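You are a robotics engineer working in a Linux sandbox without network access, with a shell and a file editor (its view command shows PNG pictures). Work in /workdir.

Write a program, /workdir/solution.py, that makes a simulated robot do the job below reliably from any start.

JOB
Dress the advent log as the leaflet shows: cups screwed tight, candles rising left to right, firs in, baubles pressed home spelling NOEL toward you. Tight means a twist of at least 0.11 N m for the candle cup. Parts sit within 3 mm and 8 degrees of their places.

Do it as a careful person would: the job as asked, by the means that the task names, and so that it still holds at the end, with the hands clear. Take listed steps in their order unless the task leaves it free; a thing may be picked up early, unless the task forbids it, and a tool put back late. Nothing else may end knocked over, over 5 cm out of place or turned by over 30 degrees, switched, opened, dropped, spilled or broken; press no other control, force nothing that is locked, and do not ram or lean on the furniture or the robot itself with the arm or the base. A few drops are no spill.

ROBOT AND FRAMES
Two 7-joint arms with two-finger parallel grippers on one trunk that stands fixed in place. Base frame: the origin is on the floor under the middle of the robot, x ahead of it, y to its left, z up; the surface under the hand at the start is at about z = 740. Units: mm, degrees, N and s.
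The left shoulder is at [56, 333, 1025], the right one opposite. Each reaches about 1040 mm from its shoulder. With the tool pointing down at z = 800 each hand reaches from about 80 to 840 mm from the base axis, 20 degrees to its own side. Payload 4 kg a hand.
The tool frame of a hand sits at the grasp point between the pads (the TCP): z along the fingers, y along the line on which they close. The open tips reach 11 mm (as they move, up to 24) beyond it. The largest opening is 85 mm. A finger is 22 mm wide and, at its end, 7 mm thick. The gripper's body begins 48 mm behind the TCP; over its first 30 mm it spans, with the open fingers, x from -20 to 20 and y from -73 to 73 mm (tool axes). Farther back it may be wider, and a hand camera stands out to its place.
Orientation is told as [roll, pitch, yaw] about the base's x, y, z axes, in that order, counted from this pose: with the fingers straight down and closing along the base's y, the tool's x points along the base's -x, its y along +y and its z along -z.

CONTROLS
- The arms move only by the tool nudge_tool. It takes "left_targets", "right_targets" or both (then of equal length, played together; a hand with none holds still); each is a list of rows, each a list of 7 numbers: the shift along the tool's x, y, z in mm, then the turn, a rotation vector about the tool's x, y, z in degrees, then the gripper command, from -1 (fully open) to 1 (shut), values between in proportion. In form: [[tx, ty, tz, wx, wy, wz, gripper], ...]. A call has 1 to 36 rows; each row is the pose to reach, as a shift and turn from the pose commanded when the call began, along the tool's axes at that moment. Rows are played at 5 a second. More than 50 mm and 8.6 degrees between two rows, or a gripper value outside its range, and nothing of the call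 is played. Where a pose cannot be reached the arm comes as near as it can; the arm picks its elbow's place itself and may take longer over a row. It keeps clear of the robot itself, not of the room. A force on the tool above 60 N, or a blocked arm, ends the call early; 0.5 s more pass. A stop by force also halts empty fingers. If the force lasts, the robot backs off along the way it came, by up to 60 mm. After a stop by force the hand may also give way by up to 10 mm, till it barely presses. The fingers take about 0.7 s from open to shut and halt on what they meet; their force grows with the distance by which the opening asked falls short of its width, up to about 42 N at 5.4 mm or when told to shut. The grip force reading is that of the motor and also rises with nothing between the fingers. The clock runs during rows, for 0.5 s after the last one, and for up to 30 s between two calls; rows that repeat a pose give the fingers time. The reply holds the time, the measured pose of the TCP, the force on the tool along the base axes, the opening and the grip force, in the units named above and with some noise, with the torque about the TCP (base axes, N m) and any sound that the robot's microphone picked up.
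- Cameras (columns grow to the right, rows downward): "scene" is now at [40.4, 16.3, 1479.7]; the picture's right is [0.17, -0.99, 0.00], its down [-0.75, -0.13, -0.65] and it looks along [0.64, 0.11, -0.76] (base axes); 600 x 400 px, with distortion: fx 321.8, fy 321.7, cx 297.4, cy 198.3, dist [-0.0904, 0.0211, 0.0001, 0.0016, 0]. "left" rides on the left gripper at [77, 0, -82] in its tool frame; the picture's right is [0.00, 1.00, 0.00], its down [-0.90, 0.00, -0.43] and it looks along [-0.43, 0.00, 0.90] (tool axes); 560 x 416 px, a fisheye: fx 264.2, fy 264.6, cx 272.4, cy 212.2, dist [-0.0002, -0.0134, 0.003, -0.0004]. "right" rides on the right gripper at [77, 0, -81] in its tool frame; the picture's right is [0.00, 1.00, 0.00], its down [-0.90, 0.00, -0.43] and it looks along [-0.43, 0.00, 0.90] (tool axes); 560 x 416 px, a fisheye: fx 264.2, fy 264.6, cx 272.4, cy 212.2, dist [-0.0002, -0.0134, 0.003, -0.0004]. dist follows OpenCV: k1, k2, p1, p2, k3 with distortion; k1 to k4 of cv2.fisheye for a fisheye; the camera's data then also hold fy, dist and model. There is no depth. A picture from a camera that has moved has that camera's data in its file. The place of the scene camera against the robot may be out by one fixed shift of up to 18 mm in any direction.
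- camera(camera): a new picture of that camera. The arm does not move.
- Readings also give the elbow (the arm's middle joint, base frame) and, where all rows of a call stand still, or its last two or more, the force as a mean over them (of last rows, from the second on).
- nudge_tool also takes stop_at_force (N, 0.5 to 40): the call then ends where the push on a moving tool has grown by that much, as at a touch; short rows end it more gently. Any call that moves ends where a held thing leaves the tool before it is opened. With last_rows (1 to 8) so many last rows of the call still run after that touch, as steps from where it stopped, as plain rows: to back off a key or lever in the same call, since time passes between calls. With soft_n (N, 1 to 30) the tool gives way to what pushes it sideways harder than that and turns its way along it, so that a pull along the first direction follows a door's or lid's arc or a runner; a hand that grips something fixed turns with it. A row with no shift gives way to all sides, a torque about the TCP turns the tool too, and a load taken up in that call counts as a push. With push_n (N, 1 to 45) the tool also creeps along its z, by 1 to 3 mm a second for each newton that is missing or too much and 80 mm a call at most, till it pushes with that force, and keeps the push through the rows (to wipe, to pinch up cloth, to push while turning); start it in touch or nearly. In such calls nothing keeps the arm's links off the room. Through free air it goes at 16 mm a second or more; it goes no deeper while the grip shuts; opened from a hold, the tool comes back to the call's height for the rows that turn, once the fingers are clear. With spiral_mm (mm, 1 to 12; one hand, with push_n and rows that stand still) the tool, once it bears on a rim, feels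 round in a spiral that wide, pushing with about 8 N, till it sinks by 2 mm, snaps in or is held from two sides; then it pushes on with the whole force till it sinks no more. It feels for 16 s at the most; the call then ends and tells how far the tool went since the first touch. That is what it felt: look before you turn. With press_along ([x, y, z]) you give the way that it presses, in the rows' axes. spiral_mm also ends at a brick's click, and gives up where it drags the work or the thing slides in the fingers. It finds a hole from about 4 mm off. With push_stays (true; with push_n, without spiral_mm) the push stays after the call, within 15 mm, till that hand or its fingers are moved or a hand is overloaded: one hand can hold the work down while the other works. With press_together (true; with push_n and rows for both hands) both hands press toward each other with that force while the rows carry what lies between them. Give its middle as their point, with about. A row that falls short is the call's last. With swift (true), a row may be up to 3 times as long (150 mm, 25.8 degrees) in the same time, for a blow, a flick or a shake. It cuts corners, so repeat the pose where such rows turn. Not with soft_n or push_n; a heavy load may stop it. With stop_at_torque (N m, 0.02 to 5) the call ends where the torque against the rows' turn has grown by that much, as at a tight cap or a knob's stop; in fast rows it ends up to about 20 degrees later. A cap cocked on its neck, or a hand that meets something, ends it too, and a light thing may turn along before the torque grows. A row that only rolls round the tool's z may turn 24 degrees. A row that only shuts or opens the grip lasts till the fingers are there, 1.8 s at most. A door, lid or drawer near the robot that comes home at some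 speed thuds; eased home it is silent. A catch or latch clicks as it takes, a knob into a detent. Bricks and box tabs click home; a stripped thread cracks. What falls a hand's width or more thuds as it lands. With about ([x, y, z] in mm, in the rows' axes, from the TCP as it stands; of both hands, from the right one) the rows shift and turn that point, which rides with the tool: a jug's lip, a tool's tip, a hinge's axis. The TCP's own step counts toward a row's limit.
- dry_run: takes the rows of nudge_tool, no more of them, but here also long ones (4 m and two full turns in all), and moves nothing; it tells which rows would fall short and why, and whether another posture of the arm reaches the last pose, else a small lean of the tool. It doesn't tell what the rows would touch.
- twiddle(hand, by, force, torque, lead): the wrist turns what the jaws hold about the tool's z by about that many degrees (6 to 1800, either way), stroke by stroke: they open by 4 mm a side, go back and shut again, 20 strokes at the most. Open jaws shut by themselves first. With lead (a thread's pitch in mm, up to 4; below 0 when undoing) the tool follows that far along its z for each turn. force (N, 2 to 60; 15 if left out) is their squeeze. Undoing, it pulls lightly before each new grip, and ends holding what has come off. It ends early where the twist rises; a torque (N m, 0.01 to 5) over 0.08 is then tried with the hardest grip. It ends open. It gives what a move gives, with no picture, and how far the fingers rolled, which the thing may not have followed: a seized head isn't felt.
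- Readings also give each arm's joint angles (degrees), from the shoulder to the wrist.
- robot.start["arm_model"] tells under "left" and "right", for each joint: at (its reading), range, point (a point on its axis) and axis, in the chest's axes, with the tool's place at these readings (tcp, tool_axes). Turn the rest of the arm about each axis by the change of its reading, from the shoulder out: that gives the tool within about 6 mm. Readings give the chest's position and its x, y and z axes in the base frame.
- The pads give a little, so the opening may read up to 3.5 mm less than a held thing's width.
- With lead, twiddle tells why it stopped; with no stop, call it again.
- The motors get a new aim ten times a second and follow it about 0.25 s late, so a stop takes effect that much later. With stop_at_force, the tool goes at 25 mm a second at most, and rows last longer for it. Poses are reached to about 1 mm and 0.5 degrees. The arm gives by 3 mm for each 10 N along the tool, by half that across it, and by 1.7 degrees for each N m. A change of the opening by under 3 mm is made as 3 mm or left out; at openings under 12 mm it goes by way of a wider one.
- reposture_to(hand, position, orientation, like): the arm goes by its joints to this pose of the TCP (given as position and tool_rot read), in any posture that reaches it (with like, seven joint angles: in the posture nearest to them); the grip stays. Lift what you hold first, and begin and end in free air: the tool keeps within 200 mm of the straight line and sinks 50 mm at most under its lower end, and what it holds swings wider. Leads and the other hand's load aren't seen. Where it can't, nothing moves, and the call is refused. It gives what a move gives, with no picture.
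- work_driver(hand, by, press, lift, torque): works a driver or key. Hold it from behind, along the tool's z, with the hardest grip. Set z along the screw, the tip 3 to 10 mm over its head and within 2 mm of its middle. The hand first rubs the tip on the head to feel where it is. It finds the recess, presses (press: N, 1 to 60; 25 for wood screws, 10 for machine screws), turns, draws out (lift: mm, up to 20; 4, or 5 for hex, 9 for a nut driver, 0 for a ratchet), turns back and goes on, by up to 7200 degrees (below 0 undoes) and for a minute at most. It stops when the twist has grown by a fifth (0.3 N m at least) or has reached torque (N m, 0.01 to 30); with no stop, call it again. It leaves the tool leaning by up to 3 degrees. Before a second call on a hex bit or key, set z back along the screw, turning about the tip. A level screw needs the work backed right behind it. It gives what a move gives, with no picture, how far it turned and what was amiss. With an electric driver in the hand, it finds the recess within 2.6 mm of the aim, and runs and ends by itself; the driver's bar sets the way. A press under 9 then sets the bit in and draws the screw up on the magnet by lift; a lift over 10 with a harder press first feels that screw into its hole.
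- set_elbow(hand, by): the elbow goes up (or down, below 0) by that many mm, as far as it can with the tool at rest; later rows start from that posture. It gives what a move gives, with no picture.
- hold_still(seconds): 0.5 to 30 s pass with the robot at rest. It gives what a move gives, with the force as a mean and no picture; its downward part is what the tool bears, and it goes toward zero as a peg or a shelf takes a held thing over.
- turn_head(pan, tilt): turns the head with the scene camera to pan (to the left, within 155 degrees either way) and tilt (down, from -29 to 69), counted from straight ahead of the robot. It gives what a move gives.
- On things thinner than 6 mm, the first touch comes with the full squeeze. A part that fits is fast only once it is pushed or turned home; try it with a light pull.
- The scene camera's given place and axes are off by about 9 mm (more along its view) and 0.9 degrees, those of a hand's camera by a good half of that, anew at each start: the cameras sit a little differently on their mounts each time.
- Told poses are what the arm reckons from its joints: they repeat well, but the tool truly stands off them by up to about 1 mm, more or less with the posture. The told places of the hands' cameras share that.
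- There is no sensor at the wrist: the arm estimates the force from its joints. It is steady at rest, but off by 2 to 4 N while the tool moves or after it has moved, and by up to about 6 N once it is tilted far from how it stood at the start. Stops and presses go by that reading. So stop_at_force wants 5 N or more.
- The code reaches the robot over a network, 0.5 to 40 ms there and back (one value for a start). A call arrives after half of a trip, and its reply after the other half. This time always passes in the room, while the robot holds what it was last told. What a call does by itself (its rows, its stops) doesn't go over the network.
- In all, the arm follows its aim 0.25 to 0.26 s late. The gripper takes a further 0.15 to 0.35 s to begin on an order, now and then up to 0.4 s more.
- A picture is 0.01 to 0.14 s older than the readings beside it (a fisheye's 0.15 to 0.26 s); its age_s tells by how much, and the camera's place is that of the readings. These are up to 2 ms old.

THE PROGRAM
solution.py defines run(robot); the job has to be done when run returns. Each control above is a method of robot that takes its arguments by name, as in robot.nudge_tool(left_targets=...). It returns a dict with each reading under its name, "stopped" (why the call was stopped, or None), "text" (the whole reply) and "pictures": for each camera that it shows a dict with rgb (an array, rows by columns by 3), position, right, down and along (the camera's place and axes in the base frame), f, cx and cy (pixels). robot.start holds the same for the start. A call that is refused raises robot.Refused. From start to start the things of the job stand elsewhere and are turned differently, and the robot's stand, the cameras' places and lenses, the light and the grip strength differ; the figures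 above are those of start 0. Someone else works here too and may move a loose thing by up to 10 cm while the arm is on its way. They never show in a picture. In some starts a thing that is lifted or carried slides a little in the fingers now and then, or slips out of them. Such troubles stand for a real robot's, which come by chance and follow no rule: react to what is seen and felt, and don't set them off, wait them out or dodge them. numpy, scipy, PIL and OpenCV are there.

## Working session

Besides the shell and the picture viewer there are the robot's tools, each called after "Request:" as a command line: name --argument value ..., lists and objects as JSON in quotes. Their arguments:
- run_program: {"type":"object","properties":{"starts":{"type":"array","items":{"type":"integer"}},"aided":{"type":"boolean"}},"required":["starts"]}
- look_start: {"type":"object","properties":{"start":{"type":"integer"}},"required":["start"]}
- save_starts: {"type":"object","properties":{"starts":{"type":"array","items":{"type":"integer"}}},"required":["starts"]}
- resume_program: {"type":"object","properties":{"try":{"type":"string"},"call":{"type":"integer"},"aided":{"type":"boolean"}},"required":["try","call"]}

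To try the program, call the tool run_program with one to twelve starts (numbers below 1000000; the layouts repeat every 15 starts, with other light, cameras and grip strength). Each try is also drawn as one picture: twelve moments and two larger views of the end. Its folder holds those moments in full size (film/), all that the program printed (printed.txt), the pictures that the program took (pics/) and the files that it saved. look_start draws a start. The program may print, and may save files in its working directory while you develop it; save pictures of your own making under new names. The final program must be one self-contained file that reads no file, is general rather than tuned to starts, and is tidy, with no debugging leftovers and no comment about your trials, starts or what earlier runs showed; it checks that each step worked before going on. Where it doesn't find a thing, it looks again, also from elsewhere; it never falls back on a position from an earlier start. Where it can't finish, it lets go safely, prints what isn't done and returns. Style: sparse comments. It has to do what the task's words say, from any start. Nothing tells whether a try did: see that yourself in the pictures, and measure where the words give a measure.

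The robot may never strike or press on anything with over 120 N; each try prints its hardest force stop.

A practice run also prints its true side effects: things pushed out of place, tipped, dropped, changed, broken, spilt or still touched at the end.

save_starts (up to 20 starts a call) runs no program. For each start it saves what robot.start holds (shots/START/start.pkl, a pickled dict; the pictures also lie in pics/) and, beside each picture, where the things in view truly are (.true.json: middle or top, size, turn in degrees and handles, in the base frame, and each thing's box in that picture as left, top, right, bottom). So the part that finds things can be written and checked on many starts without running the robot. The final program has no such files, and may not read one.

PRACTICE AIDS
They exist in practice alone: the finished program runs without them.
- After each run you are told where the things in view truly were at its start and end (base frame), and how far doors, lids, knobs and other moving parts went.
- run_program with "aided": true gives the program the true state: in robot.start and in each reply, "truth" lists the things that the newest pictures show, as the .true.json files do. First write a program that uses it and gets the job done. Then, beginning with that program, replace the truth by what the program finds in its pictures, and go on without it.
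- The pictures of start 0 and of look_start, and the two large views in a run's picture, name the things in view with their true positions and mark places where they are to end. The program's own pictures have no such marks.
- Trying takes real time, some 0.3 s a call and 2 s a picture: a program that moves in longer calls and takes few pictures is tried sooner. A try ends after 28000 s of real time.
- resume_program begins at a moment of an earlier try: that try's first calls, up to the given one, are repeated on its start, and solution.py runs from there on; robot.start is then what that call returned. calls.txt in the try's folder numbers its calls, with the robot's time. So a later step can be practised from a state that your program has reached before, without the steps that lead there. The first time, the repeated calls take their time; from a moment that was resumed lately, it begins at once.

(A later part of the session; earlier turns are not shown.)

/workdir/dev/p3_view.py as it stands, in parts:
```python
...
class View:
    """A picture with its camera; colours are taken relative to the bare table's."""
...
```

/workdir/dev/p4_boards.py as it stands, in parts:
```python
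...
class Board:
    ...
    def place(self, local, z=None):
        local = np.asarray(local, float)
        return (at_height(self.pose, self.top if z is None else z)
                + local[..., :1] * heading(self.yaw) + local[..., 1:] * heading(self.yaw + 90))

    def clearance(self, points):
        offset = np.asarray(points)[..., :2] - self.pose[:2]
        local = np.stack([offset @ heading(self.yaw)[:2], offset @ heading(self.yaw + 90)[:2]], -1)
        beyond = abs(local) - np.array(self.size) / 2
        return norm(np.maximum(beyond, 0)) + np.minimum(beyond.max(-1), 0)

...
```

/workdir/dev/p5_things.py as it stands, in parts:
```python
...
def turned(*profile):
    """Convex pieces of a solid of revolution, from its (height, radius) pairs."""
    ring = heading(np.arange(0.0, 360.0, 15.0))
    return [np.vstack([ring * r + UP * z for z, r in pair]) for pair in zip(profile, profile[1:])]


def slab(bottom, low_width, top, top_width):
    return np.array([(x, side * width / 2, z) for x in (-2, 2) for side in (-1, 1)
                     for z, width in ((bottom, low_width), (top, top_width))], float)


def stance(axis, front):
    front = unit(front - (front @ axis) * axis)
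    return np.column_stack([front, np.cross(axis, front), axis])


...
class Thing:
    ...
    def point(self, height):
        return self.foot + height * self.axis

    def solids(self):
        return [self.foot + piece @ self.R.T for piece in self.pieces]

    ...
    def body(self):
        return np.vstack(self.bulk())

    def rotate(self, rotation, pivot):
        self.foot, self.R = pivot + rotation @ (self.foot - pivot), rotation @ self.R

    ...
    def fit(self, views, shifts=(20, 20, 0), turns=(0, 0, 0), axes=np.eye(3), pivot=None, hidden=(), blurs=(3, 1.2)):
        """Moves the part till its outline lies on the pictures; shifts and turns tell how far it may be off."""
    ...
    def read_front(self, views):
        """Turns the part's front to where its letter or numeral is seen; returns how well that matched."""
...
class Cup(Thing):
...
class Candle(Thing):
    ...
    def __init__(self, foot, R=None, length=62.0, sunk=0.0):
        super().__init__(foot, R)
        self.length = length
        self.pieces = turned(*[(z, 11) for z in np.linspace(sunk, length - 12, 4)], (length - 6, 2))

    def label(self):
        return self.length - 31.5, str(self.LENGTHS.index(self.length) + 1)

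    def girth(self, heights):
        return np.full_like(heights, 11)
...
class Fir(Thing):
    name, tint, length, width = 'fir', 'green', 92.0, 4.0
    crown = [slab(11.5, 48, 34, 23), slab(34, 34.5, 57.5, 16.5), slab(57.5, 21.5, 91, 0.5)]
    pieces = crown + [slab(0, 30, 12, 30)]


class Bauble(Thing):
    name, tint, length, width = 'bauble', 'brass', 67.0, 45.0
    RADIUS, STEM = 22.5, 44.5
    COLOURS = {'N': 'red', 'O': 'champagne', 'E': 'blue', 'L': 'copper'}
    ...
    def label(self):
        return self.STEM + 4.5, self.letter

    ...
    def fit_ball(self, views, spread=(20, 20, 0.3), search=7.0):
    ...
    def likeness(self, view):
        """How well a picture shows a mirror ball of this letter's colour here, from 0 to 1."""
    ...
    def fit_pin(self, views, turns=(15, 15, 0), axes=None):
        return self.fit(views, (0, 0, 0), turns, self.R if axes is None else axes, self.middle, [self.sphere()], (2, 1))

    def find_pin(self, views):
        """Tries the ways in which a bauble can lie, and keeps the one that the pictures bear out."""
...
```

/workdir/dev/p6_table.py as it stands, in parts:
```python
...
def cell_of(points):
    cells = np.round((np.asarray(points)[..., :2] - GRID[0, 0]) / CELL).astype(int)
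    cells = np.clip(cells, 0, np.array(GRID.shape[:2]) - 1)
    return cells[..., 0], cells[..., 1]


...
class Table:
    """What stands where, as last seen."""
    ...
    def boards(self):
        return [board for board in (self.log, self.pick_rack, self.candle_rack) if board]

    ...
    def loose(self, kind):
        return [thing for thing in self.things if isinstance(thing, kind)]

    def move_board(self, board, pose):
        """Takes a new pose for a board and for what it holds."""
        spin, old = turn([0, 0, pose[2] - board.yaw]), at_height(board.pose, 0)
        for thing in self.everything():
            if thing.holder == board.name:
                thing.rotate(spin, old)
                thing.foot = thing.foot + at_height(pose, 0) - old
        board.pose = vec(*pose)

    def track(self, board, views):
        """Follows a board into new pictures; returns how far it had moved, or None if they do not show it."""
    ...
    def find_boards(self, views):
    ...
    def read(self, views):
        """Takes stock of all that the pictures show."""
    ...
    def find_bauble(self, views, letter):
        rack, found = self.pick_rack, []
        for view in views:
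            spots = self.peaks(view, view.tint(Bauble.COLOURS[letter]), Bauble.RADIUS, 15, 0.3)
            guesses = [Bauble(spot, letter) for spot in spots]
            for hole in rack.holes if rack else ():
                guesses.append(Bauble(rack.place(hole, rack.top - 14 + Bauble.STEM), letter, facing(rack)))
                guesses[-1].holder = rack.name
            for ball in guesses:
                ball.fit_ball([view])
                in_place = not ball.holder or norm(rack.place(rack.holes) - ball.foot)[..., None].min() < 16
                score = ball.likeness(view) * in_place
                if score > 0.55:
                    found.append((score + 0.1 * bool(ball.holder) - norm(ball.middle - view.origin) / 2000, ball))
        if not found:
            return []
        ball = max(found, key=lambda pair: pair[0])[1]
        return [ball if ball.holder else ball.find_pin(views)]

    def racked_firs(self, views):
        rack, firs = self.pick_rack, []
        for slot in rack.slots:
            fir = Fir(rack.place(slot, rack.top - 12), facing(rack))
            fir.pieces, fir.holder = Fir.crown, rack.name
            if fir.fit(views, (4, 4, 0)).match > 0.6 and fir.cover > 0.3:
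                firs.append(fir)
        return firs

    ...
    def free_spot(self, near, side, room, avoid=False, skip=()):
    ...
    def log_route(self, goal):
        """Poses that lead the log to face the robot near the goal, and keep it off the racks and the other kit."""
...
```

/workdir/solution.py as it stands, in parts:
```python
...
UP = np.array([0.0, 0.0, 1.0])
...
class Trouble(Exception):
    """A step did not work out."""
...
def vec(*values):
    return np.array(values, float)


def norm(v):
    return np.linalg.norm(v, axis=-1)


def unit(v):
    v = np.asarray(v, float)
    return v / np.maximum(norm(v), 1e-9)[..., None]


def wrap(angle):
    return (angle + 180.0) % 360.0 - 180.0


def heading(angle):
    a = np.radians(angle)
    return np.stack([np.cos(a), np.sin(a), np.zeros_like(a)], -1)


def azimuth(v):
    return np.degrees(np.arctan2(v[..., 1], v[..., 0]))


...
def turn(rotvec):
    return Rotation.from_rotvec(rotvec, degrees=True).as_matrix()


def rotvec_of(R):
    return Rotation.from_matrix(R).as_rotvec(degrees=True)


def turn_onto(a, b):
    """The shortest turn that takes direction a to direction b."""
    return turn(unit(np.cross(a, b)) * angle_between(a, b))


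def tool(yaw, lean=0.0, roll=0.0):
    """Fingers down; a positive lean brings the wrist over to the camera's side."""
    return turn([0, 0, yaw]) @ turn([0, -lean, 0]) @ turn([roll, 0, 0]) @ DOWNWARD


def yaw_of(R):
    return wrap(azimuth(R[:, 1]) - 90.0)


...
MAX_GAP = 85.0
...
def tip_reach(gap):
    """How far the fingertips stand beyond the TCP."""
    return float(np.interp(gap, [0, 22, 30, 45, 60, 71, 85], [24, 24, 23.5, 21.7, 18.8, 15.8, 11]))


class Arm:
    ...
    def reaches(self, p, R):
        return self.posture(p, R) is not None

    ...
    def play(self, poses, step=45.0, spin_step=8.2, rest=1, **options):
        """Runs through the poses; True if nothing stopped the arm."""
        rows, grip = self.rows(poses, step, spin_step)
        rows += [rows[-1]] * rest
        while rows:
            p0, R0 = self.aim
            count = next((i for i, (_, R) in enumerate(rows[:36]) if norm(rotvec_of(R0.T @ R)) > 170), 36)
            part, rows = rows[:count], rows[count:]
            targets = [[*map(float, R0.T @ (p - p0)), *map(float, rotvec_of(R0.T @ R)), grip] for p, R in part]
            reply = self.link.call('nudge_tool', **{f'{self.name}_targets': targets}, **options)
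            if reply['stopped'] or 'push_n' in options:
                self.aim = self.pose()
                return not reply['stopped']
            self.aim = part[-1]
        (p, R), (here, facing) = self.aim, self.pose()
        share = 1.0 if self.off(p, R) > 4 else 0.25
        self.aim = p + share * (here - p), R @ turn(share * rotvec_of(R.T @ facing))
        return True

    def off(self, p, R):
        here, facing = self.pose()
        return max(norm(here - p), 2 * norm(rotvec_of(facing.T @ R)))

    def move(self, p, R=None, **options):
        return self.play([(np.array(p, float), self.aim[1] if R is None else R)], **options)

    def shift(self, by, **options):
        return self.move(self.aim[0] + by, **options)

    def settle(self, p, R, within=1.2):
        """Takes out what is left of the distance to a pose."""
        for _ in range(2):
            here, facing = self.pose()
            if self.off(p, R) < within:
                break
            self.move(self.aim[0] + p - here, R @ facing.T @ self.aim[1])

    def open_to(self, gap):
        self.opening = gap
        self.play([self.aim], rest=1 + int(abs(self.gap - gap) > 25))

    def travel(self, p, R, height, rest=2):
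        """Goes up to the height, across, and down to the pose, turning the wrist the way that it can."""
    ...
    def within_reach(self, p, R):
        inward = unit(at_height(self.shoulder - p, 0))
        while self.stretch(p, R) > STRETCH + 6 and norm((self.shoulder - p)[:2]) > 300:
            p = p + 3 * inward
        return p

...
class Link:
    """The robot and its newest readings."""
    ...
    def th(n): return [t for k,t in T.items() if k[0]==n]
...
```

```bash
cd /workdir/dev; cat > p7_hand.py <<'E'


# ---------------------------------------------------------------- hands

def gripper(gap):
    """Points on the outside of the fingers, the gripper's body and the camera, in the tool's frame."""
    tip, half = tip_reach(gap), gap / 2
    points = [(x, side * (half + y), tip - up)
              for up, thick in ((0, 7), (9, 8.5), (18, 10), (28, 12), (37, 14), (44, 23), (51, 32))
              for side in (-1, 1) for x in (-11, 0, 11) for y in (0, thick / 2, thick)]
    wide = 63 + gap / 8.5
    points += [(x, y, z) for z, deep in ((-48, 20), (-78, 30)) for x in (-deep, 0, deep)
               for y in np.linspace(-wide, wide, 13)]
    points += list(itertools.product((40, 55, 77, 100), (-24, -8, 8, 24), (-105, -85, -64)))
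    ring = heading(np.arange(0.0, 360.0, 20.0))
    return np.vstack([points, ring * 45 - 90 * UP, ring * 62 - 165 * UP])


class Hand(Arm):
    def __init__(self, link, name, table):
        super().__init__(link, name)
        self.table, self.mount, self.sightings = table, np.zeros(6), []
        self.held = self.hold = None

    def look(self):
        return View(self.link.call('camera', camera=self.name)['pictures'][self.name], self.mount)

    def points(self, p, R, gap):
        local = gripper(gap)
        if self.held:
            here, facing = self.pose()
            local = np.vstack([local, (self.carried().body() - here) @ facing])
        return p + local @ R.T

    def headroom(self, p, R, gap, heights):
        points = p + gripper(gap) @ R.T
        return (points[:, 2] - heights[cell_of(points)]).min()

    def go(self, p, R, rest=2):
        """Travels to a pose, high enough to clear all that is near the way."""
        a = self.aim[0]
        way = np.linspace(a, p, 12)[:, None, None, :2]
        near = norm(GRID - way).min(0) < 140
        top = self.table.heights()[near].max(initial=TABLE) if self.table.things else TABLE + 115
        hang = -min(self.points(np.zeros(3), facing, self.opening)[:, 2].min() for facing in (self.aim[1], R))
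        self.travel(p, R, top + hang + 22, rest)

    def park(self):
        self.opening = MAX_GAP
        p, R = vec(370, self.side * 380, 1090), tool(-self.side * 22, 27)
        if self.off(p, R) > 8 or self.gap < 80:
            self.go(p, R)

    def leaned(self, p, R, pivot, most):
        """The pose, tipped about a point toward the shoulder as far as it takes to reach it; None if that is too far."""
        axis = unit(np.cross(UP, self.shoulder - pivot))
        for angle in np.arange(0, most + 0.1, min(4.0, max(most / 3, 1))):
            tip = turn(axis * angle)
            if self.reaches(pivot + tip @ (p - pivot), tip @ R):
                return pivot + tip @ (p - pivot), tip @ R
        return None

    def peer(self, target, yaw, lean, distance):
        """Takes a picture of a point, as nearly from the asked side as the arm and the room allow."""
        heights = self.table.heights()
        self.opening = self.opening if self.held else MAX_GAP
        for farther, aside in itertools.product((0, 35, 70, 120), (0, -15, 15, -35, 35)):
            R = tool(yaw + aside, lean)
            pose = self.leaned(target - R @ (vec(-0.38, 0, 0.925) * (distance + farther) + (77, 0, -82)), R, target, 36)
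            if pose and self.headroom(*pose, self.opening, ndimage.maximum_filter(heights, 7)) > 15:
                self.go(*pose)
                return self.look()
        raise Trouble(f'the {self.name} hand cannot look at {np.round(target)}')

    def calibrate(self, angles):
        log = self.table.log
        middle = log.place((0, -20))
        ahead = azimuth(middle - self.shoulder)
        views = [self.peer(middle, ahead + self.side * aside, lean, distance) for aside, lean, distance in angles]
        self.sightings.append((Log(*log.pose), views))
        self.mount = calibrate(self.sightings)
        self.table.move_board(log, self.sightings[-1][0].pose)

    def lower(self, p, R=None, force=9.0):
        """Comes down to a pose, and stops at a touch on the way."""
        if not self.move(p, R, step=5.0, stop_at_force=force):
            raise Trouble(f'the {self.name} hand met something on its way down')

    def squeeze(self, width):
        self.opening = 0.0
        self.play([self.aim], rest=0)
        self.play([self.aim], rest=1)
        if not width - 4 < self.gap < width + 2.5 or self.gap < 1.5:
            raise Trouble(f'the {self.name} fingers closed to {self.gap:.0f} mm instead of {width:.0f} mm')

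    def take(self, thing, p, R):
        """Grips a part at a pose below the hand, and lifts it off what it rests on."""
        self.lower(p, R)
        self.settle(p, R, 0.8)
        self.squeeze(thing.width)
        p, R = self.pose()
        pads = R[:, 1]
        flat = thing.front * np.sign(thing.front @ pads) if isinstance(thing, Fir) else None
        if flat is not None:
            thing.rotate(turn_onto(flat, pads), p)
        elif not isinstance(thing, Bauble):
            thing.rotate(turn_onto(thing.axis, thing.axis - (thing.axis @ pads) * pads), p)
        grasped = thing.middle if isinstance(thing, Bauble) else thing.point((p - thing.foot) @ thing.axis)
        thing.foot = thing.foot - ((grasped - p) @ pads) * pads
        self.table.forget(thing)
        thing.unsink()
        self.attach(thing)
        if not self.shift(26 * UP, step=9.0, rest=0):
            raise Trouble(f'the {thing.name} did not come up: {self.link.state["stopped"]}')

    def attach(self, thing):
        p, R = self.pose()
        self.held, self.hold = thing, ((thing.foot - p) @ R, R.T @ thing.R)

    def carried(self):
        p, R = self.pose()
        self.held.foot, self.held.R = p + R @ self.hold[0], R @ self.hold[1]
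        return self.held

    def placing(self, foot, R):
        """The tool's pose that brings the held part to a foot and an orientation."""
        facing = R @ self.hold[1].T
        return foot - facing @ self.hold[0], facing

    def upright(self, yaw):
        """The held part's orientation when it stands upright with the tool at that yaw."""
        facing = turn_onto(tool(0) @ self.hold[1][:, 2], UP) @ tool(0)
        return turn([0, 0, yaw - yaw_of(facing)]) @ facing @ self.hold[1]

    def let_go(self, play=9.0, rise=50.0):
        self.open_to(min(self.gap + play, MAX_GAP))
        self.held = None
        p, R = self.aim
        self.move(self.within_reach(p + rise * unit(UP - R[:, 2]), R), step=14.0, rest=2)

    def press(self, force, spiral=None):
        options = {'spiral_mm': spiral} if spiral else {}
        down = (-UP @ self.aim[1]).tolist()
        self.play([self.aim], rest=2 if spiral else 5, push_n=force, press_along=down, **options)
        return self.link.state['text']
E
python3 - <<'E'
s=open('p5_things.py').read()
s=s.replace('''    def rotate(self''','''    def unsink(self):
        """Shows the foot again that was hidden in a hole."""

    def sink(self, depth):
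        """Hides the foot, as it is in a hole."""
        return self

    def rotate(self''')
s=s.replace('''        self.length = length
        self.pieces = turned(*[(z, 11) for z in np.linspace(sunk, length - 12, 4)], (length - 6, 2))
''','''        self.length = length
        self.sink(sunk)

    def sink(self, depth):
        self.pieces = turned(*[(z, 11) for z in np.linspace(depth, self.length - 12, 4)], (self.length - 6, 2))
        return self
''')
s=s.replace('''    pieces = crown + [slab(0, 30, 12, 30)]
''','''    pieces = crown + [slab(0, 30, 12, 30)]

    def sink(self, depth):
        self.pieces = self.crown if depth else Fir.pieces
        return self
''')
s=s.replace('''    def unsink(self):
        """Shows the foot again that was hidden in a hole."""

''','').replace('"""Hides the foot, as it is in a hole."""','"""Leaves so much of the foot out of the outline as is hidden in a hole."""')
open('p5_things.py','w').write(s)
s=open('p7_hand.py').read().replace("thing.unsink()\n        self.attach(thing)","thing.holder = None\n        self.attach(thing.sink(0))"); open('p7_hand.py','w').write(s)
s=open('p6_table.py').read()
s=s.replace('''    def move_board(''','''    def forget(self, thing):
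        self.things = [other for other in self.things if other is not thing]
        self.fitted = {place: other for place, other in self.fitted.items() if other is not thing}

    def move_board(''')
s=s.replace('''            fir = Fir(rack.place(slot, rack.top - 12), facing(rack))
            fir.pieces, fir.holder = Fir.crown, rack.name
''','''            fir = Fir(rack.place(slot, rack.top - 12), facing(rack)).sink(12)
            fir.holder = rack.name
''')
s=s.replace("in_place = not ball.holder or norm(rack.place(rack.holes) - ball.foot)[..., None].min() < 16","in_place = not ball.holder or norm((rack.place(rack.holes) - ball.foot)[:, :2]).min() < 7")
open('p6_table.py','w').write(s)
E
cat > p8_job.py <<'E'


# ---------------------------------------------------------------- the job

def by_nearness(yaws, wanted):
    return sorted(yaws, key=lambda yaw: abs(wrap(yaw - wanted)))


ALL_ROUND = range(-180, 180, 10)


class Job:
    ATTEMPTS = 5

    def __init__(self, robot):
        self.link, self.table = Link(robot), Table()
        self.left, self.right = self.hands = [Hand(self.link, name, self.table) for name in ('left', 'right')]

    # ---- looking

    def survey(self):
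        for hand in self.hands:
            hand.park()
        self.views = [hand.look() for hand in self.hands]
        self.table.read(self.views)

    def find_log(self):
        for hand in self.hands:
            hand.park()
        views = [hand.look() for hand in self.hands]
        self.table.find_boards(views)
        if not self.table.log:
            raise Trouble('the log is not in sight')
        for hand in self.hands:
            hand.calibrate([(20, 15, 290), (55, 10, 230), (90, 15, 210), (35, 30, 220)])
            hand.park()

    def follow(self, board, view):
        moved = self.table.track(board, [view])
        if moved is None:
            raise Trouble(f'the {board.name} is not where it was')
        return moved

    # ---- gripping

    def hand_for(self, thing):
        return self.left if thing.middle[1] > 0 else self.right

    def first_clear(self, hand, thing, poses, opening):
        """The first of the poses that the hand reaches, and can come down to without touching anything else."""
        heights = self.table.heights([thing])
        for margin in (5, 3, 1):
            grown = ndimage.maximum_filter(heights, margin)
            for p, R in poses:
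                if hand.headroom(p, R, opening, grown) > 1.5 and hand.reaches(p, R) and hand.reaches(p + 30 * UP, R):
                    return p, R
        return None

    def pick(self, hand, thing, grips, measure, opening):
        """Hovers over a part, measures it again from there, and takes it by the first good one of its grips."""
        for _ in range(3):
            grip = self.first_clear(hand, thing, grips(), opening)
            if grip is None:
                raise Trouble(f'the {thing.name} cannot be gripped where it is')
            p, R = grip
            hand.opening = opening
            hand.go(hand.within_reach(p + 62 * UP, R), R)
            measure(hand.look())
            again = self.first_clear(hand, thing, [g for g in grips() if norm(rotvec_of(R.T @ g[1])) < 9], opening)
            if again and norm(again[0] - p) < 12:
                p, R = again
                hand.move(hand.within_reach(p + 36 * UP, R), R, rest=0)
                return hand.take(thing, p, R)
        raise Trouble(f'the {thing.name} does not stay where it was seen')

    def pick_cup(self, hand, cup, yaw):
        def grips():
            return [(cup.point(27.5), tool(y)) for y in by_nearness(ALL_ROUND, yaw)]

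        def measure(view):
            others = self.table.solids([cup])
            if cup.fit([view], hidden=others).match < 0.8 or cup.cover < 0.6:
                raise Trouble('the cup is no longer where it was seen')

        self.pick(hand, cup, grips, measure, 46)

    def measure_ball(self, ball, view):
        if ball.holder:
            self.follow(self.table.pick_rack, view)
        if ball.fit_ball([view]).roundness < 0.6 or ball.likeness(view) < 0.5:
            raise Trouble(f'the bauble {ball.letter} is no longer where it was seen')

    def study_ball(self, hand, ball):
        """Measures a lying bauble and its pin from straight above."""
        view = hand.peer(ball.middle, -hand.side * 40, -18, 170)
        self.measure_ball(ball, view)
        ball.find_pin([view] + self.views)
        return view

    def set_aside(self, thing, avoid=False, near=None):
        """Moves a loose part to a free place on its side of the table."""
        hand = self.left if isinstance(thing, Bauble) else self.right
        if not hand.reaches(thing.middle + 40 * UP, tool(-hand.side * 60)):
            hand = self.hand_for(thing)
        if isinstance(thing, Cup):
            self.pick_cup(hand, thing, -hand.side * 50)
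            spot = self.table.free_spot(vec(430, hand.side * 330), hand.side, 58, avoid)
            turns = [hand.upright(yaw) for yaw in by_nearness(ALL_ROUND, yaw_of(hand.aim[1]))]
            poses = [hand.placing(spot, R) for R in turns]
        else:
            self.study_ball(hand, thing)
            self.pick(hand, thing, lambda: self.top_grips(hand, thing), lambda v: self.measure_ball(thing, v), 60)
            spot = self.table.free_spot(vec(420, hand.side * 340), hand.side, 70, avoid) + Bauble.RADIUS * UP
            ball = hand.carried()
            laid = turn(unit(np.cross(ball.axis, UP)) * np.clip(ball.tilt - 63, 0, 25)) @ ball.R
            turns = [turn([0, 0, yaw - azimuth(-ball.axis)]) @ laid for yaw in by_nearness(ALL_ROUND, -90)]
            poses = [hand.placing(spot - Bauble.STEM * R[:, 2], R) for R in turns]
        self.put_down(hand, poses)

    def top_grips(self, hand, ball):
        across_pin = azimuth(ball.axis)
        yaws = sorted(ALL_ROUND, key=lambda y: abs(wrap(2 * y)) + abs(wrap(y + across_pin + hand.side * 60)) / 6)
        poses = [(ball.middle + 7 * UP, tool(across_pin + y)) for y in yaws if abs(wrap(2 * y)) <= 100]
        return [pose for pose in (hand.leaned(*pose, ball.middle, 16) for pose in poses) if pose]

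    def put_down(self, hand, poses):
        thing = hand.held
        pose = self.first_clear(hand, thing, [(p + 1.5 * UP, R) for p, R in poses], hand.gap + 12)
        if pose is None:
            raise Trouble(f'there is no way to put the {thing.name} down')
        p, R = pose
        hand.go(p + 12 * UP, R, rest=0)
        hand.move(p - 3 * UP, step=2.0, stop_at_force=6, rest=0)
        self.table.things.append(hand.carried())
        hand.let_go(12)

    # ---- the log

    def bring_log(self):
        table = self.table
        for _ in range(6):
            self.survey()
            between = np.mean([board.pose[1] for board in table.boards[1:]] or [0])
            route = table.log_route(vec(490, np.clip(between, -40, 60)))
            if norm(route[-1, :2] - table.log.pose[:2]) < 30 and abs(wrap(table.log.yaw + 90)) < 4:
                return
            swept = np.min([Log(*pose).clearance(GRID) for pose in route], 0)
            swept = np.minimum(swept, Log(*route[-1]).clearance(GRID) - 14)
            in_the_way = [t for t in table.things if not t.holder and swept[cell_of(t.body())].min() < 16]
            for thing in in_the_way:
                self.set_aside(thing, swept < 12)
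                for hand in self.hands:
                    hand.park()
            self.drag_log(route)
        raise Trouble('the log does not come to its place')

    def drag_log(self, route):
        """Slides the log by its outer studs, as far along the route as the arms go without crossing."""
        log = self.table.log
        across_table = np.sin(np.radians(route[:, 2]))
        first = int(np.argmax(abs(across_table) > 0.15))
        crossed = np.flatnonzero(across_table[first:] * across_table[first] <= 0)
        route = route[:first + crossed[0] + 1] if len(crossed) else route
        studs = [Log.studs[0], Log.studs[3]][::1 if across_table[first] < 0 else -1]

        def pinch(hand, stud, pose, lean):
            R = tool(-hand.side * 45, lean)
            return Log(*pose).place(stud, Log.top + 2 + 11 * np.sin(np.radians(lean))) - 24 * R[:, 2], R

        leans = []
        for hand, stud in zip(self.hands, studs):
            lean = next((a for a in (10, 15, 20, 25) if all(hand.reaches(*pinch(hand, stud, q, a)) for q in route)), None)
            if lean is None:
                raise Trouble('the studs of the log are out of reach')
            leans.append(lean)
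        for hand, stud, lean in zip(self.hands, studs, leans):
            p, R = pinch(hand, stud, log.pose, lean)
            hand.opening = 28
            hand.go(hand.within_reach(p + 60 * UP, R), R)
            if self.follow(log, hand.look()) > 12:
                self.release_log()
                return
            p, R = pinch(hand, stud, log.pose, lean)
            hand.move(p + 16 * UP, rest=0)
            hand.lower(p)
            hand.settle(p, R, 0.8)
            hand.squeeze(5.5)
        offset = log.pose - route[0]
        shifts = [[Log(*(pose + offset)).place(stud) - log.place(stud) for pose in route] for stud in studs]
        self.slide(shifts)
        self.table.move_board(log, route[-1] + offset)
        self.release_log()

    def slide(self, shifts):
        """Moves both hands together through their shifts."""
        starts = [hand.aim[0] for hand in self.hands]
        for i in range(0, len(shifts[0]), 36):
            targets = {}
            for hand, start, way in zip(self.hands, starts, shifts):
                p, R = hand.aim
                targets[f'{hand.name}_targets'] = [[*((start + s - p) @ R).tolist(), 0, 0, 0, 1] for s in way[i:i + 36]]
                hand.aim = start + way[i:i + 36][-1], R
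            if self.link.call('nudge_tool', **targets)['stopped']:
                for hand in self.hands:
                    hand.aim = hand.pose()
                return

    def release_log(self):
        for hand in self.hands:
            if hand.gap < 15:
                hand.open_to(24)
        for hand in self.hands:
            if hand.aim[0][2] < Log.top + 60:
                hand.shift(45 * UP, rest=0)

    # ---- fitting parts

    def check_hold(self, hand, view):
        """Sees whether the held part has slid in the fingers."""
        thing, (p, R) = hand.carried(), hand.pose()
        if not thing.width - 4 < hand.gap < thing.width + 2.5:
            raise Trouble(f'the {thing.name} has left the fingers')

    def offer(self, hand, board, spot, seat, turns, depth):
        """Carries the held part over a place on a board, looks, and lowers it till it touches or sits."""
        thing = hand.held

        def pose_at(R):
            return hand.placing(board.place(spot, seat), R)

        heights = self.table.heights()
        turns = [R for R in turns() if hand.reaches(*pose_at(R)) and hand.headroom(*pose_at(R), hand.gap + 8, heights) > 0]
        if not turns:
            raise Trouble(f'the {thing.name} cannot be brought to its place')
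        R, yaw = turns[0], board.yaw
        for _ in range(3):
            p, facing = pose_at(turn([0, 0, board.yaw - yaw]) @ R)
            hand.go(hand.within_reach(p + (depth + 32) * UP, facing), facing)
            view = hand.look()
            moved = self.follow(board, view)
            self.check_hold(hand, view)
            if moved < 6:
                break
        p, facing = pose_at(turn([0, 0, board.yaw - yaw]) @ R)
        hand.move(p + (depth + 5) * UP, facing, step=14.0)
        hand.settle(p + (depth + 5) * UP, facing, 0.6)
        hand.move(hand.aim[0] - (depth + 6) * UP, step=2.0, stop_at_force=6, rest=0)

    def proud(self, hand, seat):
        return hand.carried().foot[2] - seat

    def insert(self, hand, board, spot, seat, turns, depth, forces):
        for _ in range(3):
            self.offer(hand, board, spot, seat, turns, depth)
            if self.proud(hand, seat) > depth / 2:
                hand.press(forces[0], spiral=4)
            if self.proud(hand, seat) < depth / 2:
                for force in forces[1:]:
                    hand.press(force)
                    if self.proud(hand, seat) < 1:
                        break
                return
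            hand.shift(15 * UP, step=8.0, rest=0)
        raise Trouble(f'the {hand.held.name} does not go in')

    def leave(self, hand, board, spot, seat, depth):
        thing = hand.carried()
        thing.foot, thing.R = board.place(spot, seat), stance(UP, thing.front)
        thing.holder = board.name
        hand.let_go()
        return thing.sink(depth)

    def nearest(self, kind, hand):
        things = self.table.loose(kind)
        if not things:
            raise Trouble(f'no {kind.name} is in sight')
        return min(things, key=lambda thing: norm(thing.middle - hand.shoulder))

    def fit_cup(self, index):
        hand, log, stud = self.right, self.table.log, Log.studs[index]
        self.pick_cup(hand, self.nearest(Cup, hand), -30)
        self.insert(hand, log, stud, Log.top + 3, lambda: map(hand.upright, by_nearness(ALL_ROUND, -30)), 8, (8,))
        hand.held, rolled = None, 0.0
        for _ in range(4):
            text = self.link.call('twiddle', hand=hand.name, by=1440, force=20, torque=0.2, lead=1.0)['text']
            hand.aim, hand.opening = hand.pose(), hand.gap
            if 'twist' in text:
                break
        else:
            raise Trouble('the cup does not get tight')
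        hand.let_go(4)
        cup = Cup(log.place(stud))
        cup.holder = log.name
        self.table.fitted['cup', index] = cup

    def fit_candle(self, index):
        hand, table = self.right, self.table
        length = Candle.LENGTHS[index]
        candle = next((c for c in table.loose(Candle) if c.length == length), None)
        if candle is None:
            raise Trouble(f'candle {index + 1} is not in sight')
        side_view = hand.peer(candle.point(length - 30), azimuth(candle.front) + 180 - 40, 15, 190)

        def grips():
            return [(candle.point(length - 15), tool(azimuth(candle.front) + 180 + aside, lean))
                    for lean in (22, 28, 15) for aside in (0, 10, -10, 20, -20)]

        def measure(view):
            others = table.solids([candle])
            if candle.fit([view, side_view], (8, 8, 0), hidden=others).match < 0.8 or candle.cover < 0.4:
                raise Trouble(f'candle {index + 1} is no longer where it was seen')
            candle.read_front([view, side_view])

        self.pick(hand, candle, grips, measure, 40)
        self.insert(hand, table.log, Log.studs[index], Log.top + 14, lambda: [facing(table.log)], 14, (8,))
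        table.fitted['candle', index] = self.leave(hand, table.log, Log.studs[index], Log.top + 14, 14)

    def fit_fir(self, index):
        hand, table = self.left, self.table
        fir = self.nearest(Fir, hand)
        outward = 90 if index else -90
        front_view = hand.peer(fir.middle, azimuth(fir.front) + 180, 22, 180)
        self.follow(table.pick_rack, front_view)
        if fir.fit([front_view], (6, 6, 0), hidden=table.solids([fir])).match < 0.8 or fir.cover < 0.5:
            raise Trouble('the fir is no longer where it was seen')

        def grips():
            poses = [(fir.point(72), tool(azimuth(fir.front) + 180 + side)) for side in (90, -90)]
            return [pose for pose in (hand.leaned(*pose, fir.point(60), 6) for pose in poses) if pose]

        def measure(view):
            self.follow(table.pick_rack, view)

        self.pick(hand, fir, grips, measure, 24)

        def turns():
            both = [facing(table.log), turn([0, 0, 180]) @ facing(table.log)]
            return sorted(both, key=lambda R: abs(wrap(yaw_of(R @ hand.hold[1].T) - outward)))

        self.insert(hand, table.log, Log.slots[index], Log.top - 12, turns, 12, (12, 18, 30))
        table.fitted['fir', index] = self.leave(hand, table.log, Log.slots[index], Log.top - 12, 12)

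    def stand_in_rack(self, ball):
        """Takes a lying bauble with the hand aslant, and stands it in a free hole of the rack."""
        hand, table, rack = self.left, self.table, self.table.pick_rack

        def grips():
            poses = []
            for lean, aside in itertools.product((-30, -36), (0, 12, -12)):
                R = tool(azimuth(ball.axis) + aside, lean)
                poses.append((ball.middle - 7 * R[:, 2], R))
            return poses

        above = self.study_ball(hand, ball)
        if abs(ball.tilt - 62) > 10 or not self.first_clear(hand, ball, grips(), 64):
            self.set_aside(ball)
            above = self.study_ball(hand, ball)

        def measure(view):
            self.measure_ball(ball, view)
            ball.fit_pin([view, above])

        self.pick(hand, ball, grips, measure, 60)
        heights, seat = ndimage.maximum_filter(table.heights(), 5), rack.top - 14
        free = [h for h in rack.holes if all(norm((t.foot - rack.place(h))[:2]) > 30 for t in table.things)]
        for yaw, hole in itertools.product(by_nearness(ALL_ROUND, 90), free):
            R = hand.upright(yaw)
            pose = hand.placing(rack.place(hole, seat), R)
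            if hand.reaches(*pose) and hand.headroom(*pose, 56, heights) > 5:
                break
        else:
            raise Trouble('no hole of the rack can be reached')
        self.insert(hand, rack, hole, seat, lambda: [R], 14, (10, 12))
        table.things.append(self.leave(hand, rack, hole, seat, 14))

    def fit_bauble(self, index):
        hand, table, letter = self.left, self.table, 'NOEL'[index]
        ball = next((b for b in table.loose(Bauble) if b.letter == letter), None)
        if ball is None:
            raise Trouble(f'the bauble {letter} is not in sight')
        if not ball.holder:
            self.stand_in_rack(ball)

        def grips():
            poses = [tool(azimuth(ball.front) + 180 + aside, lean) for lean in (22, 16) for aside in (0, 8, -8)]
            return [(ball.middle - 7 * R[:, 2], R) for R in poses]

        def measure(view):
            self.measure_ball(ball, view)
            ball.read_front([view])

        self.pick(hand, ball, grips, measure, 56)
        self.insert(hand, table.log, Log.holes[index], Log.top - 14, lambda: [facing(table.log)], 14, (10, 20, 32, 45))
        table.fitted['bauble', index] = self.leave(hand, table.log, Log.holes[index], Log.top - 14, 14)

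    # ---- the order of things

    def recover(self):
        """Frees the hands after a mishap."""
        for hand in self.hands:
            hand.aim = hand.pose()
            if hand.held and hand.gap > 1.5:
                hand.shift(30 * UP, rest=0)
                spot = self.table.free_spot(vec(430, hand.side * 330), hand.side, 60)
                R = hand.carried().R
                lowest = hand.held.body()[:, 2].min() - hand.held.foot[2]
                turns = [turn([0, 0, spin]) @ R for spin in by_nearness(ALL_ROUND, 0)]
                self.put_down(hand, [hand.placing(spot - lowest * UP, R) for R in turns])
            elif hand.aim[0][2] < 900:
                hand.let_go(12)
            hand.held = None

    def attempt(self, name, step, *arguments):
        for _ in range(self.ATTEMPTS):
            try:
                if arguments:
                    self.survey()
                step(*arguments)
                return True
            except Trouble as trouble:
                print(f'{name}: {trouble}')
                self.recover()
        return False

    def sharpen(self):
        for hand in self.hands:
            hand.calibrate([(-25, 0, 150), (45, 5, 260), (125, 0, 160)])
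            hand.park()

    def run(self):
        if not (self.attempt('finding the log', self.find_log) and self.attempt('placing the log', self.bring_log)):
            return
        self.attempt('looking at the log', self.sharpen)
        for i in range(4):
            self.attempt(f'cup {i + 1}', self.fit_cup, i)
        for i in (3, 2, 1, 0):
            self.attempt(f'candle {i + 1}', self.fit_candle, i)
        for i in (1, 0):
            self.attempt(f'fir {i + 1}', self.fit_fir, i)
        lying = {ball.letter for ball in self.table.loose(Bauble) if not ball.holder}
        for i in sorted(range(4), key=lambda i: 'NOEL'[i] in lying):
            self.attempt(f'bauble {"NOEL"[i]}', self.fit_bauble, i)
        self.survey()


def run(robot):
    Job(robot).run()
E
cat > dbg.py <<'E'


# ================================================================ development hooks
import functools, pickle, time, traceback, os
np.set_printoptions(precision=1, suppress=True, linewidth=200)
NAMES = {'cup': 'candle cup', 'candle': 'advent candle', 'fir': 'flat fir', 'bauble': 'letter bauble', 'log': 'birch log', 'pick rack': 'pick rack'}
DBG = {'n': 0, 'link': None, 'job': None}
def note(*a):
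    print('[%d %.0fs]' % (DBG['n'], DBG['link'].state['time']), *a)
def true_of(name, near):
    ts = [t for t in DBG['link'].state.get('truth') or [] if t['name'] == NAMES[name]]
    return min(ts, key=lambda t: norm(vec(*t['centre'])[:len(near)] - near)) if ts else None
def versus(th):
    c = th.point(th.length / 2); t = true_of(th.name, c)
    if not t: return ''
    return 'err %s tilt %.0f/%d yaw %.0f/%d' % (c - t['centre'], th.tilt, t['tilt'], wrap(azimuth(th.front) + 90), t['yaw'])
_call = Link.call
def call(self, control, **k):
    DBG['link'] = self; DBG['n'] += 1
    r = _call(self, control, **k)
    extra = [x.strip() for x in r['text'].split('\n') if any(w in x for w in ('heard', 'went since', 'rolled', 'strokes', 'stopped'))]
    if control in ('twiddle', 'reposture_to') or (extra and not ('changed by as much' in r['text'] and len(extra) == 1)):
        h = k.get('hand') or ('left' if 'left_targets' in k else 'right')
        note('   ', control, k.get('push_n', ''), vec(*r[h + '_position']), '|'.join(x[:95] for x in extra))
    return r
Link.call = call
def hook(cls, name, before=None, after=None):
    f = getattr(cls, name)
    @functools.wraps(f)
    def g(self, *a, **k):
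        if before: before(self, *a, **k)
        r = f(self, *a, **k)
        if after: after(self, r, *a, **k)
        return r
    setattr(cls, name, g)
def logerr(b):
    t = true_of(b.name, b.pose[:2]); return '%s err %s' % (b.pose, vec(*(b.pose[:2] - t['centre'][:2]), wrap(b.yaw - t['yaw']))) if t else b.pose
def checkpoint(s, name, *a):
    note('==', name)
    pickle.dump({'mounts': [h.mount for h in s.hands], 'fitted': list(s.table.fitted), 'log': s.table.log and s.table.log.pose, 'n': DBG['n']}, open('ck_%s.pkl' % name.replace(' ', '_'), 'wb'))
hook(Job, 'attempt', lambda s, name, *a: DBG['link'] and checkpoint(s, name))
hook(Hand, 'calibrate', after=lambda s, r, a: note('mount', s.name, np.round(s.mount, 2).tolist(), logerr(s.table.log)))
hook(Job, 'survey', after=lambda s, r: note('survey', logerr(s.table.log), ' '.join(getattr(t, 'letter', t.name[:3]) + (str(int(t.length)) if t.name == 'candle' else '') + ('*' if t.holder else '') for t in s.table.things)))
hook(Hand, 'take', lambda s, th, p, R: note('take', th.name, getattr(th, 'letter', ''), p, round(yaw_of(R)), versus(th), 'm %.2f' % th.match))
hook(Job, 'check_hold', after=lambda s, r, h, v: note('hold', versus(h.carried()), 'gap', h.gap))
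hook(Job, 'offer', after=lambda s, r, h, b, spot, seat, *a: note('touch %.1f' % s.proud(h, seat), logerr(b)))
hook(Job, 'insert', after=lambda s, r, h, b, spot, seat, *a: note('in %.1f' % s.proud(h, seat), (h.carried().foot - b.place(spot))[:2]))
hook(Job, 'slide', after=lambda s, r, sh: note('slid', len(sh[0]), [h.read('wrist_force') for h in s.hands], [h.gap for h in s.hands]))
hook(Thing, 'read_front', after=lambda s, r, v: note('read', s.label()[1], '%.2f' % r, versus(s)))
_run = run
def run(robot):
    try: _run(robot)
    except Exception: traceback.print_exc(file=__import__('sys').stdout)
    note('end')
E
cat > build.sh <<'E'
#!/bin/bash
cd /workdir/dev; cat p[0-9]_*.py "$@" > /workdir/solution.py; python3 -m py_compile /workdir/solution.py && python3 -m pyflakes /workdir/solution.py 2>/dev/null; wc -l /workdir/solution.py
E
chmod +x build.sh; ./build.sh dbg.py
```

```text
1742 /workdir/solution.py
```

Request:
run_program --starts '[16,20]' --aided true

```text
start 16: the program ran to its end; ended at 2092 s after 807 calls; force stops 0; side effects: none; picture: runs/011_start16/film.png
truly, at the start (base frame, mm): birch log middle [716.0, -80.0, 768.0], turned -92.0 degrees; advent candle middle [710.0, -416.0, 775.0], turned -82.0 degrees; advent candle middle [764.0, -344.0, 783.0], turned -82.0 degrees; advent candle middle [701.0, -353.0, 790.0], turned -82.0 degrees; advent candle middle [773.0, -407.0, 798.0], turned -82.0 degrees; flat fir middle [765.0, 281.0, 794.0], turned -89.0 degrees; flat fir middle [767.0, 201.0, 794.0], turned -89.0 degrees; candle cup middle [493.0, -261.0, 754.0], turned 17.0 degrees; letter bauble middle [685.0, 204.0, 779.0], turned -89.0 degrees; candle cup middle [531.0, -410.0, 754.0], turned -36.0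 degrees; letter bauble middle [399.0, 130.0, 757.0], turned -76.0 degrees; candle cup middle [581.0, -208.0, 754.0], turned 107.0 degrees; letter bauble middle [618.0, 319.0, 765.0], turned 132.0 degrees; candle cup middle [627.0, -311.0, 754.0], turned -89.0 degrees; letter bauble middle [513.0, 71.0, 757.0], turned -101.0 degrees; pick rack middle [684.0, 239.0, 750.0], turned -89.0 degrees
truly, at the end (base frame, mm): birch log middle [501.0, -56.0, 768.0], turned -91.0 degrees; advent candle middle [532.0, 43.0, 830.0], turned -99.0 degrees; advent candle middle [531.0, -23.0, 838.0], turned -84.0 degrees; advent candle middle [530.0, -89.0, 845.0], turned -91.0 degrees; advent candle middle [530.0, -155.0, 853.0], turned -90.0 degrees; flat fir middle [780.0, 292.0, 794.0], turned -78.0 degrees; flat fir middle [797.0, 214.0, 794.0], turned -78.0 degrees; candle cup middle [532.0, 43.0, 799.0], turned 20.0 degrees; letter bauble middle [472.0, 43.0, 805.0], turned -91.0 degrees; candle cup middle [531.0, -89.0, 799.0], turned -33.0 degrees; letter bauble middle [642.0, 193.0, 777.0], turned -37.0 degrees; candle cup middle [531.0, -23.0, 799.0], turned 107.0 degrees; letter bauble middle [627.0, 253.0, 779.0], turned -113.0 degrees; candle cup middle [530.0, -155.0, 799.0], turned -87.0 degrees; letter bauble middle [309.0, 411.0, 757.0], turned -99.0 degrees; tree topper middle [555.0, 620.0, 781.0], turned -90.0 degrees
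again, or is held from two sides; the commanded
[636 1732s] in -11.3 [ 6.2 16.6]
bauble L: the bauble L is no longer where it was seen
[647 1755s] survey [500.5 -56.6 -90.7] err [-0.5 -0.6  0.3] fir* fir* O* E* L
[655 1773s] take bauble L [713.3 190.1 789.4] 29 err [ 0.3 -0.4  0.7] tilt 64/62 yaw 59/-50 m 0.84
[670 1807s] take bauble L [420.7 344.  768.7] 89 err [ 0.4 -0.   0.2] tilt 60/62 yaw -91/161 m 0.96
[676 1818s] hold err [0.6 0.8 0.6] tilt 0/2 yaw -140/96 gap 44.9
[680 1823s] touch 0.1 [714.7 248.3 -77.4] err [-0.3  0.3 -0.4]
[681 1825s] in -0.0 [ 0.9 -0.6]
[686 1838s] read L 0.26 err [ 0.5 -0.1  0.5] tilt 0/0 yaw -139/97
[687 1839s] take bauble L [721.8 214.9 797. ] -49 err [ 0.5 -0.1  0.5] tilt 0/0 yaw -139/97 m 0.96
bauble L: reposture_to was refused: it found no way there; nothing moved
[706 1870s] survey [500.3 -56.5 -90.6] err [-0.7 -0.5  0.4] fir* fir* O E* L
[713 1888s] take bauble L [287.6 337.3 768.6] -14 err [ 0.3 -0.7 -0.6] tilt 56/62 yaw 167/-74 m 0.56
[720 1900s] hold err [1.  1.5 0.2] tilt 0/6 yaw -139/0 gap 44.9
[722 1903s] touch 14.0 [714.2 248.1 -77.6] err [-0.8  0.1 -0.6]
[723 1920s]     nudge_tool 10 [701.6 281.4 807.2] the left tool went since the first touch: [-2.5, 0.9, -3.5]
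[726 1923s] hold err [ 2.9  3.7 -1.4] tilt 0/23 yaw -139/-2 gap 44.4
[728 1925s] hold err [ 2.7  2.9 -1.9] tilt 0/22 yaw -140/-2 gap 44.4
[732 1931s] touch 9.8 [709.4 237.1 -78.4] err [-0.6  0.1 -0.4]
[733 1939s]     nudge_tool 10 [704.8 273.1 787.7] the left tool went since the first touch: [4.0, 3.3, -18.6]|stopped in row 3 (left hand): it sank and bears again, or is held from two sides; the commanded
[734 1941s] in -9.8 [8.  5.1]
[739 1953s] read L 0.20 err [-1.7 12.   2.4] tilt 0/62 yaw -139/-21
[740 1954s] take bauble L [697.5 282.  796.9] -49 err [-1.7 12.   2.4] tilt 0/62 yaw -139/-21 m 0.56
bauble L: reposture_to was refused: it found no way there; nothing moved
[758 1983s] survey [500.4 -56.3 -90.6] err [-0.6 -0.3  0.4] fir* fir* O E* L
[766 2009s] take bauble L [415.4 329.1 768.5] -92 err [-0.1 -0.6  0.5] tilt 63/62 yaw 88/-152 m 0.98
bauble L: reposture_to was refused: it found no way there; nothing moved
[784 2046s] survey [500.4 -56.3 -90.4] err [-0.6 -0.3  0.6] fir* fir* O E* L
[789 2054s] take bauble L [347.4 432.7 768.6] -53 err [-0.3 -0.2 -0.5] tilt 57/62 yaw 127/67 m 0.78
bauble L: reposture_to was refused: it found no way there; nothing moved
[807 2092s] survey [500.2 -56.2 -90.3] err [-0.8 -0.2  0.7] fir* fir* O* E* L
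[807 2092s] end

start 20: the program ran to its end; ended at 2242 s after 847 calls; force stops 0; side effects: none; picture: runs/011_start20/film.png
truly, at the start (base frame, mm): birch log middle [702.0, -83.0, 768.0], turned 104.0 degrees; advent candle middle [707.0, -401.0, 775.0], turned -80.0 degrees; advent candle middle [759.0, -327.0, 783.0], turned -80.0 degrees; advent candle middle [696.0, -338.0, 790.0], turned -80.0 degrees; advent candle middle [770.0, -390.0, 798.0], turned -80.0 degrees; flat fir middle [752.0, 251.0, 794.0], turned -91.0 degrees; flat fir middle [751.0, 171.0, 794.0], turned -91.0 degrees; candle cup middle [551.0, -186.0, 754.0], turned 163.0 degrees; letter bauble middle [669.0, 177.0, 779.0], turned -91.0 degrees; candle cup middle [422.0, -327.0, 754.0], turned 60.0 degrees; letter bauble middle [472.0, 312.0, 757.0], turned 94.0 degrees; candle cup middle [545.0, -293.0, 754.0], turned -106.0 degrees; letter bauble middle [626.0, 303.0, 763.0], turned 125.0 degrees; candle cup middle [606.0, -353.0, 754.0], turned -103.0 degrees; letter bauble middle [485.0, 131.0, 757.0], turned 108.0 degrees; pick rack middle [669.0, 212.0, 750.0], turned -91.0 degrees
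truly, at the end (base frame, mm): birch log middle [490.0, -79.0, 768.0], turned -93.0 degrees; advent candle middle [525.0, 18.0, 830.0], turned -92.0 degrees; advent candle middle [522.0, -48.0, 838.0], turned -93.0 degrees; advent candle middle [519.0, -113.0, 845.0], turned -93.0 degrees; advent candle middle [516.0, -180.0, 853.0], turned -95.0 degrees; flat fir middle [754.0, 249.0, 794.0], turned -91.0 degrees; flat fir middle [753.0, 170.0, 794.0], turned -90.0 degrees; candle cup middle [522.0, -48.0, 799.0], turned 159.0 degrees; letter bauble middle [465.0, 21.0, 805.0], turned -94.0 degrees; candle cup middle [525.0, 18.0, 799.0], turned 64.0 degrees; letter bauble middle [462.0, -45.0, 805.0], turned -93.0 degrees; candle cup middle [519.0, -114.0, 799.0], turned -103.0 degrees; letter bauble middle [472.0, -114.0, 802.0], turned 3.0 degrees; candle cup middle [516.0, -180.0, 799.0], turned -102.0 degrees; letter bauble middle [456.0, -177.0, 805.0], turned -92.0 degrees; tree topper middle [555.0, 620.0, 781.0], turned -90.0 degrees
[715 1941s] touch 9.6 [669.2 210.9 -90.8] err [ 0.2 -1.1  0.2]
[716 1958s]     nudge_tool 10 [592.6 243.5 803.1] the left tool went since the first touch: [-2.0, 0.3, -2.9]
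[717 1960s] in 6.5 [-1.5  0.4]
bauble E: the bauble E is no longer where it was seen
[728 1981s] survey [490.5 -80.1 -92.7] err [ 0.5 -1.1  0.3] fir* fir* E L
[735 1992s] take bauble E [604.1 356.8 769.4] -90 err [ 0.  -1.6 -0.6] tilt 74/76 yaw 90/-140 m 0.93
[753 2029s] take bauble E [484.2 342.3 768.6] 91 err [0.5 0.2 0.1] tilt 61/62 yaw -89/58 m 0.89
[761 2040s] hold err [-0.1  0.5  0.2] tilt 0/2 yaw -91/73 gap 44.8
[763 2044s] touch 0.5 [670.8 210.  -90.5] err [-0.2  0.  -0.5]
[764 2046s] in 0.5 [ 0.7 -0.1]
[768 2053s] read E 0.16 err [ 1.4 -0.5  0.5] tilt 0/0 yaw -91/72
[769 2054s] take bauble E [594.7 244.5 797. ] -1 err [ 1.4 -0.5  0.5] tilt 0/0 yaw -91/72 m 0.89
[775 2064s] hold err [ 0.6 -0.1 -0.5] tilt 0/3 yaw -93/71 gap 44.4
[778 2068s] touch 13.6 [490.2 -79.4 -92.7] err [ 0.2 -0.4  0.3]
[779 2085s]     nudge_tool 10 [ 454.3 -113.8  832.5] the left tool went since the first touch: [-1.4, -3.3, -2.8]
[782 2088s] hold err [ 1.6 -0.5 -2.4] tilt 0/9 yaw -93/70 gap 44.4
[786 2093s] touch 10.8 [489.8 -79.3 -92.6] err [-0.2 -0.3  0.4]
[787 2110s]     nudge_tool 10 [ 451.4 -114.2  830.8] the left tool went since the first touch: [-3.9, -2.9, -1.9]
[790 2114s] hold err [ 0.8 -1.6 -4.5] tilt 0/10 yaw -93/70 gap 44.4
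[794 2119s] touch 8.8 [489.9 -79.4 -92.6] err [-0.1 -0.4  0.4]
[795 2136s]     nudge_tool 10 [ 452.3 -113.   828.4] the left tool went since the first touch: [-4.4, -3.3, -2.4]
[797 2139s] in -2.6 [  3. -13.]
[799 2143s] == bauble L
[804 2164s]     reposture_to  [ 370.2  379.3 1090.4] 
[807 2165s] survey [490.6 -80.2 -92.8] err [ 0.6 -1.2  0.2] fir* fir* L
[814 2185s] take bauble L [388.9 343.6 768.6] 91 err [0.1 0.4 0.3] tilt 62/62 yaw -89/-90 m 0.91
[820 2194s] hold err [ 0.3  1.8 -3.5] tilt 0/2 yaw -90/-90 gap 44.4
[823 2199s] touch -1.4 [670.9 209.5 -90.5] err [-0.1 -0.5 -0.5]
[824 2201s] in -3.1 [1.  0.6]
[828 2208s] read L 0.62 err [1.  0.2 0.5] tilt 0/0 yaw -91/-90
[829 2209s] take bauble L [595.4 244.2 797. ] -1 err [1.  0.2 0.5] tilt 0/0 yaw -91/-90 m 0.91
[835 2220s] hold err [ 0.5 -0.1  0.1] tilt 0/0 yaw -93/-92 gap 44.8
[839 2225s] touch 1.4 [490.1 -79.4 -92.6] err [ 0.1 -0.4  0.4]
[840 2227s]     nudge_tool 20 [ 453.1 -177.1  821.9] heard: snap
[840 2227s] in -0.3 [ 0.8 -0.4]
[847 2242s] survey [490.5 -80.1 -92.7] err [ 0.5 -1.1  0.3] fir* fir*
[847 2242s] end
```

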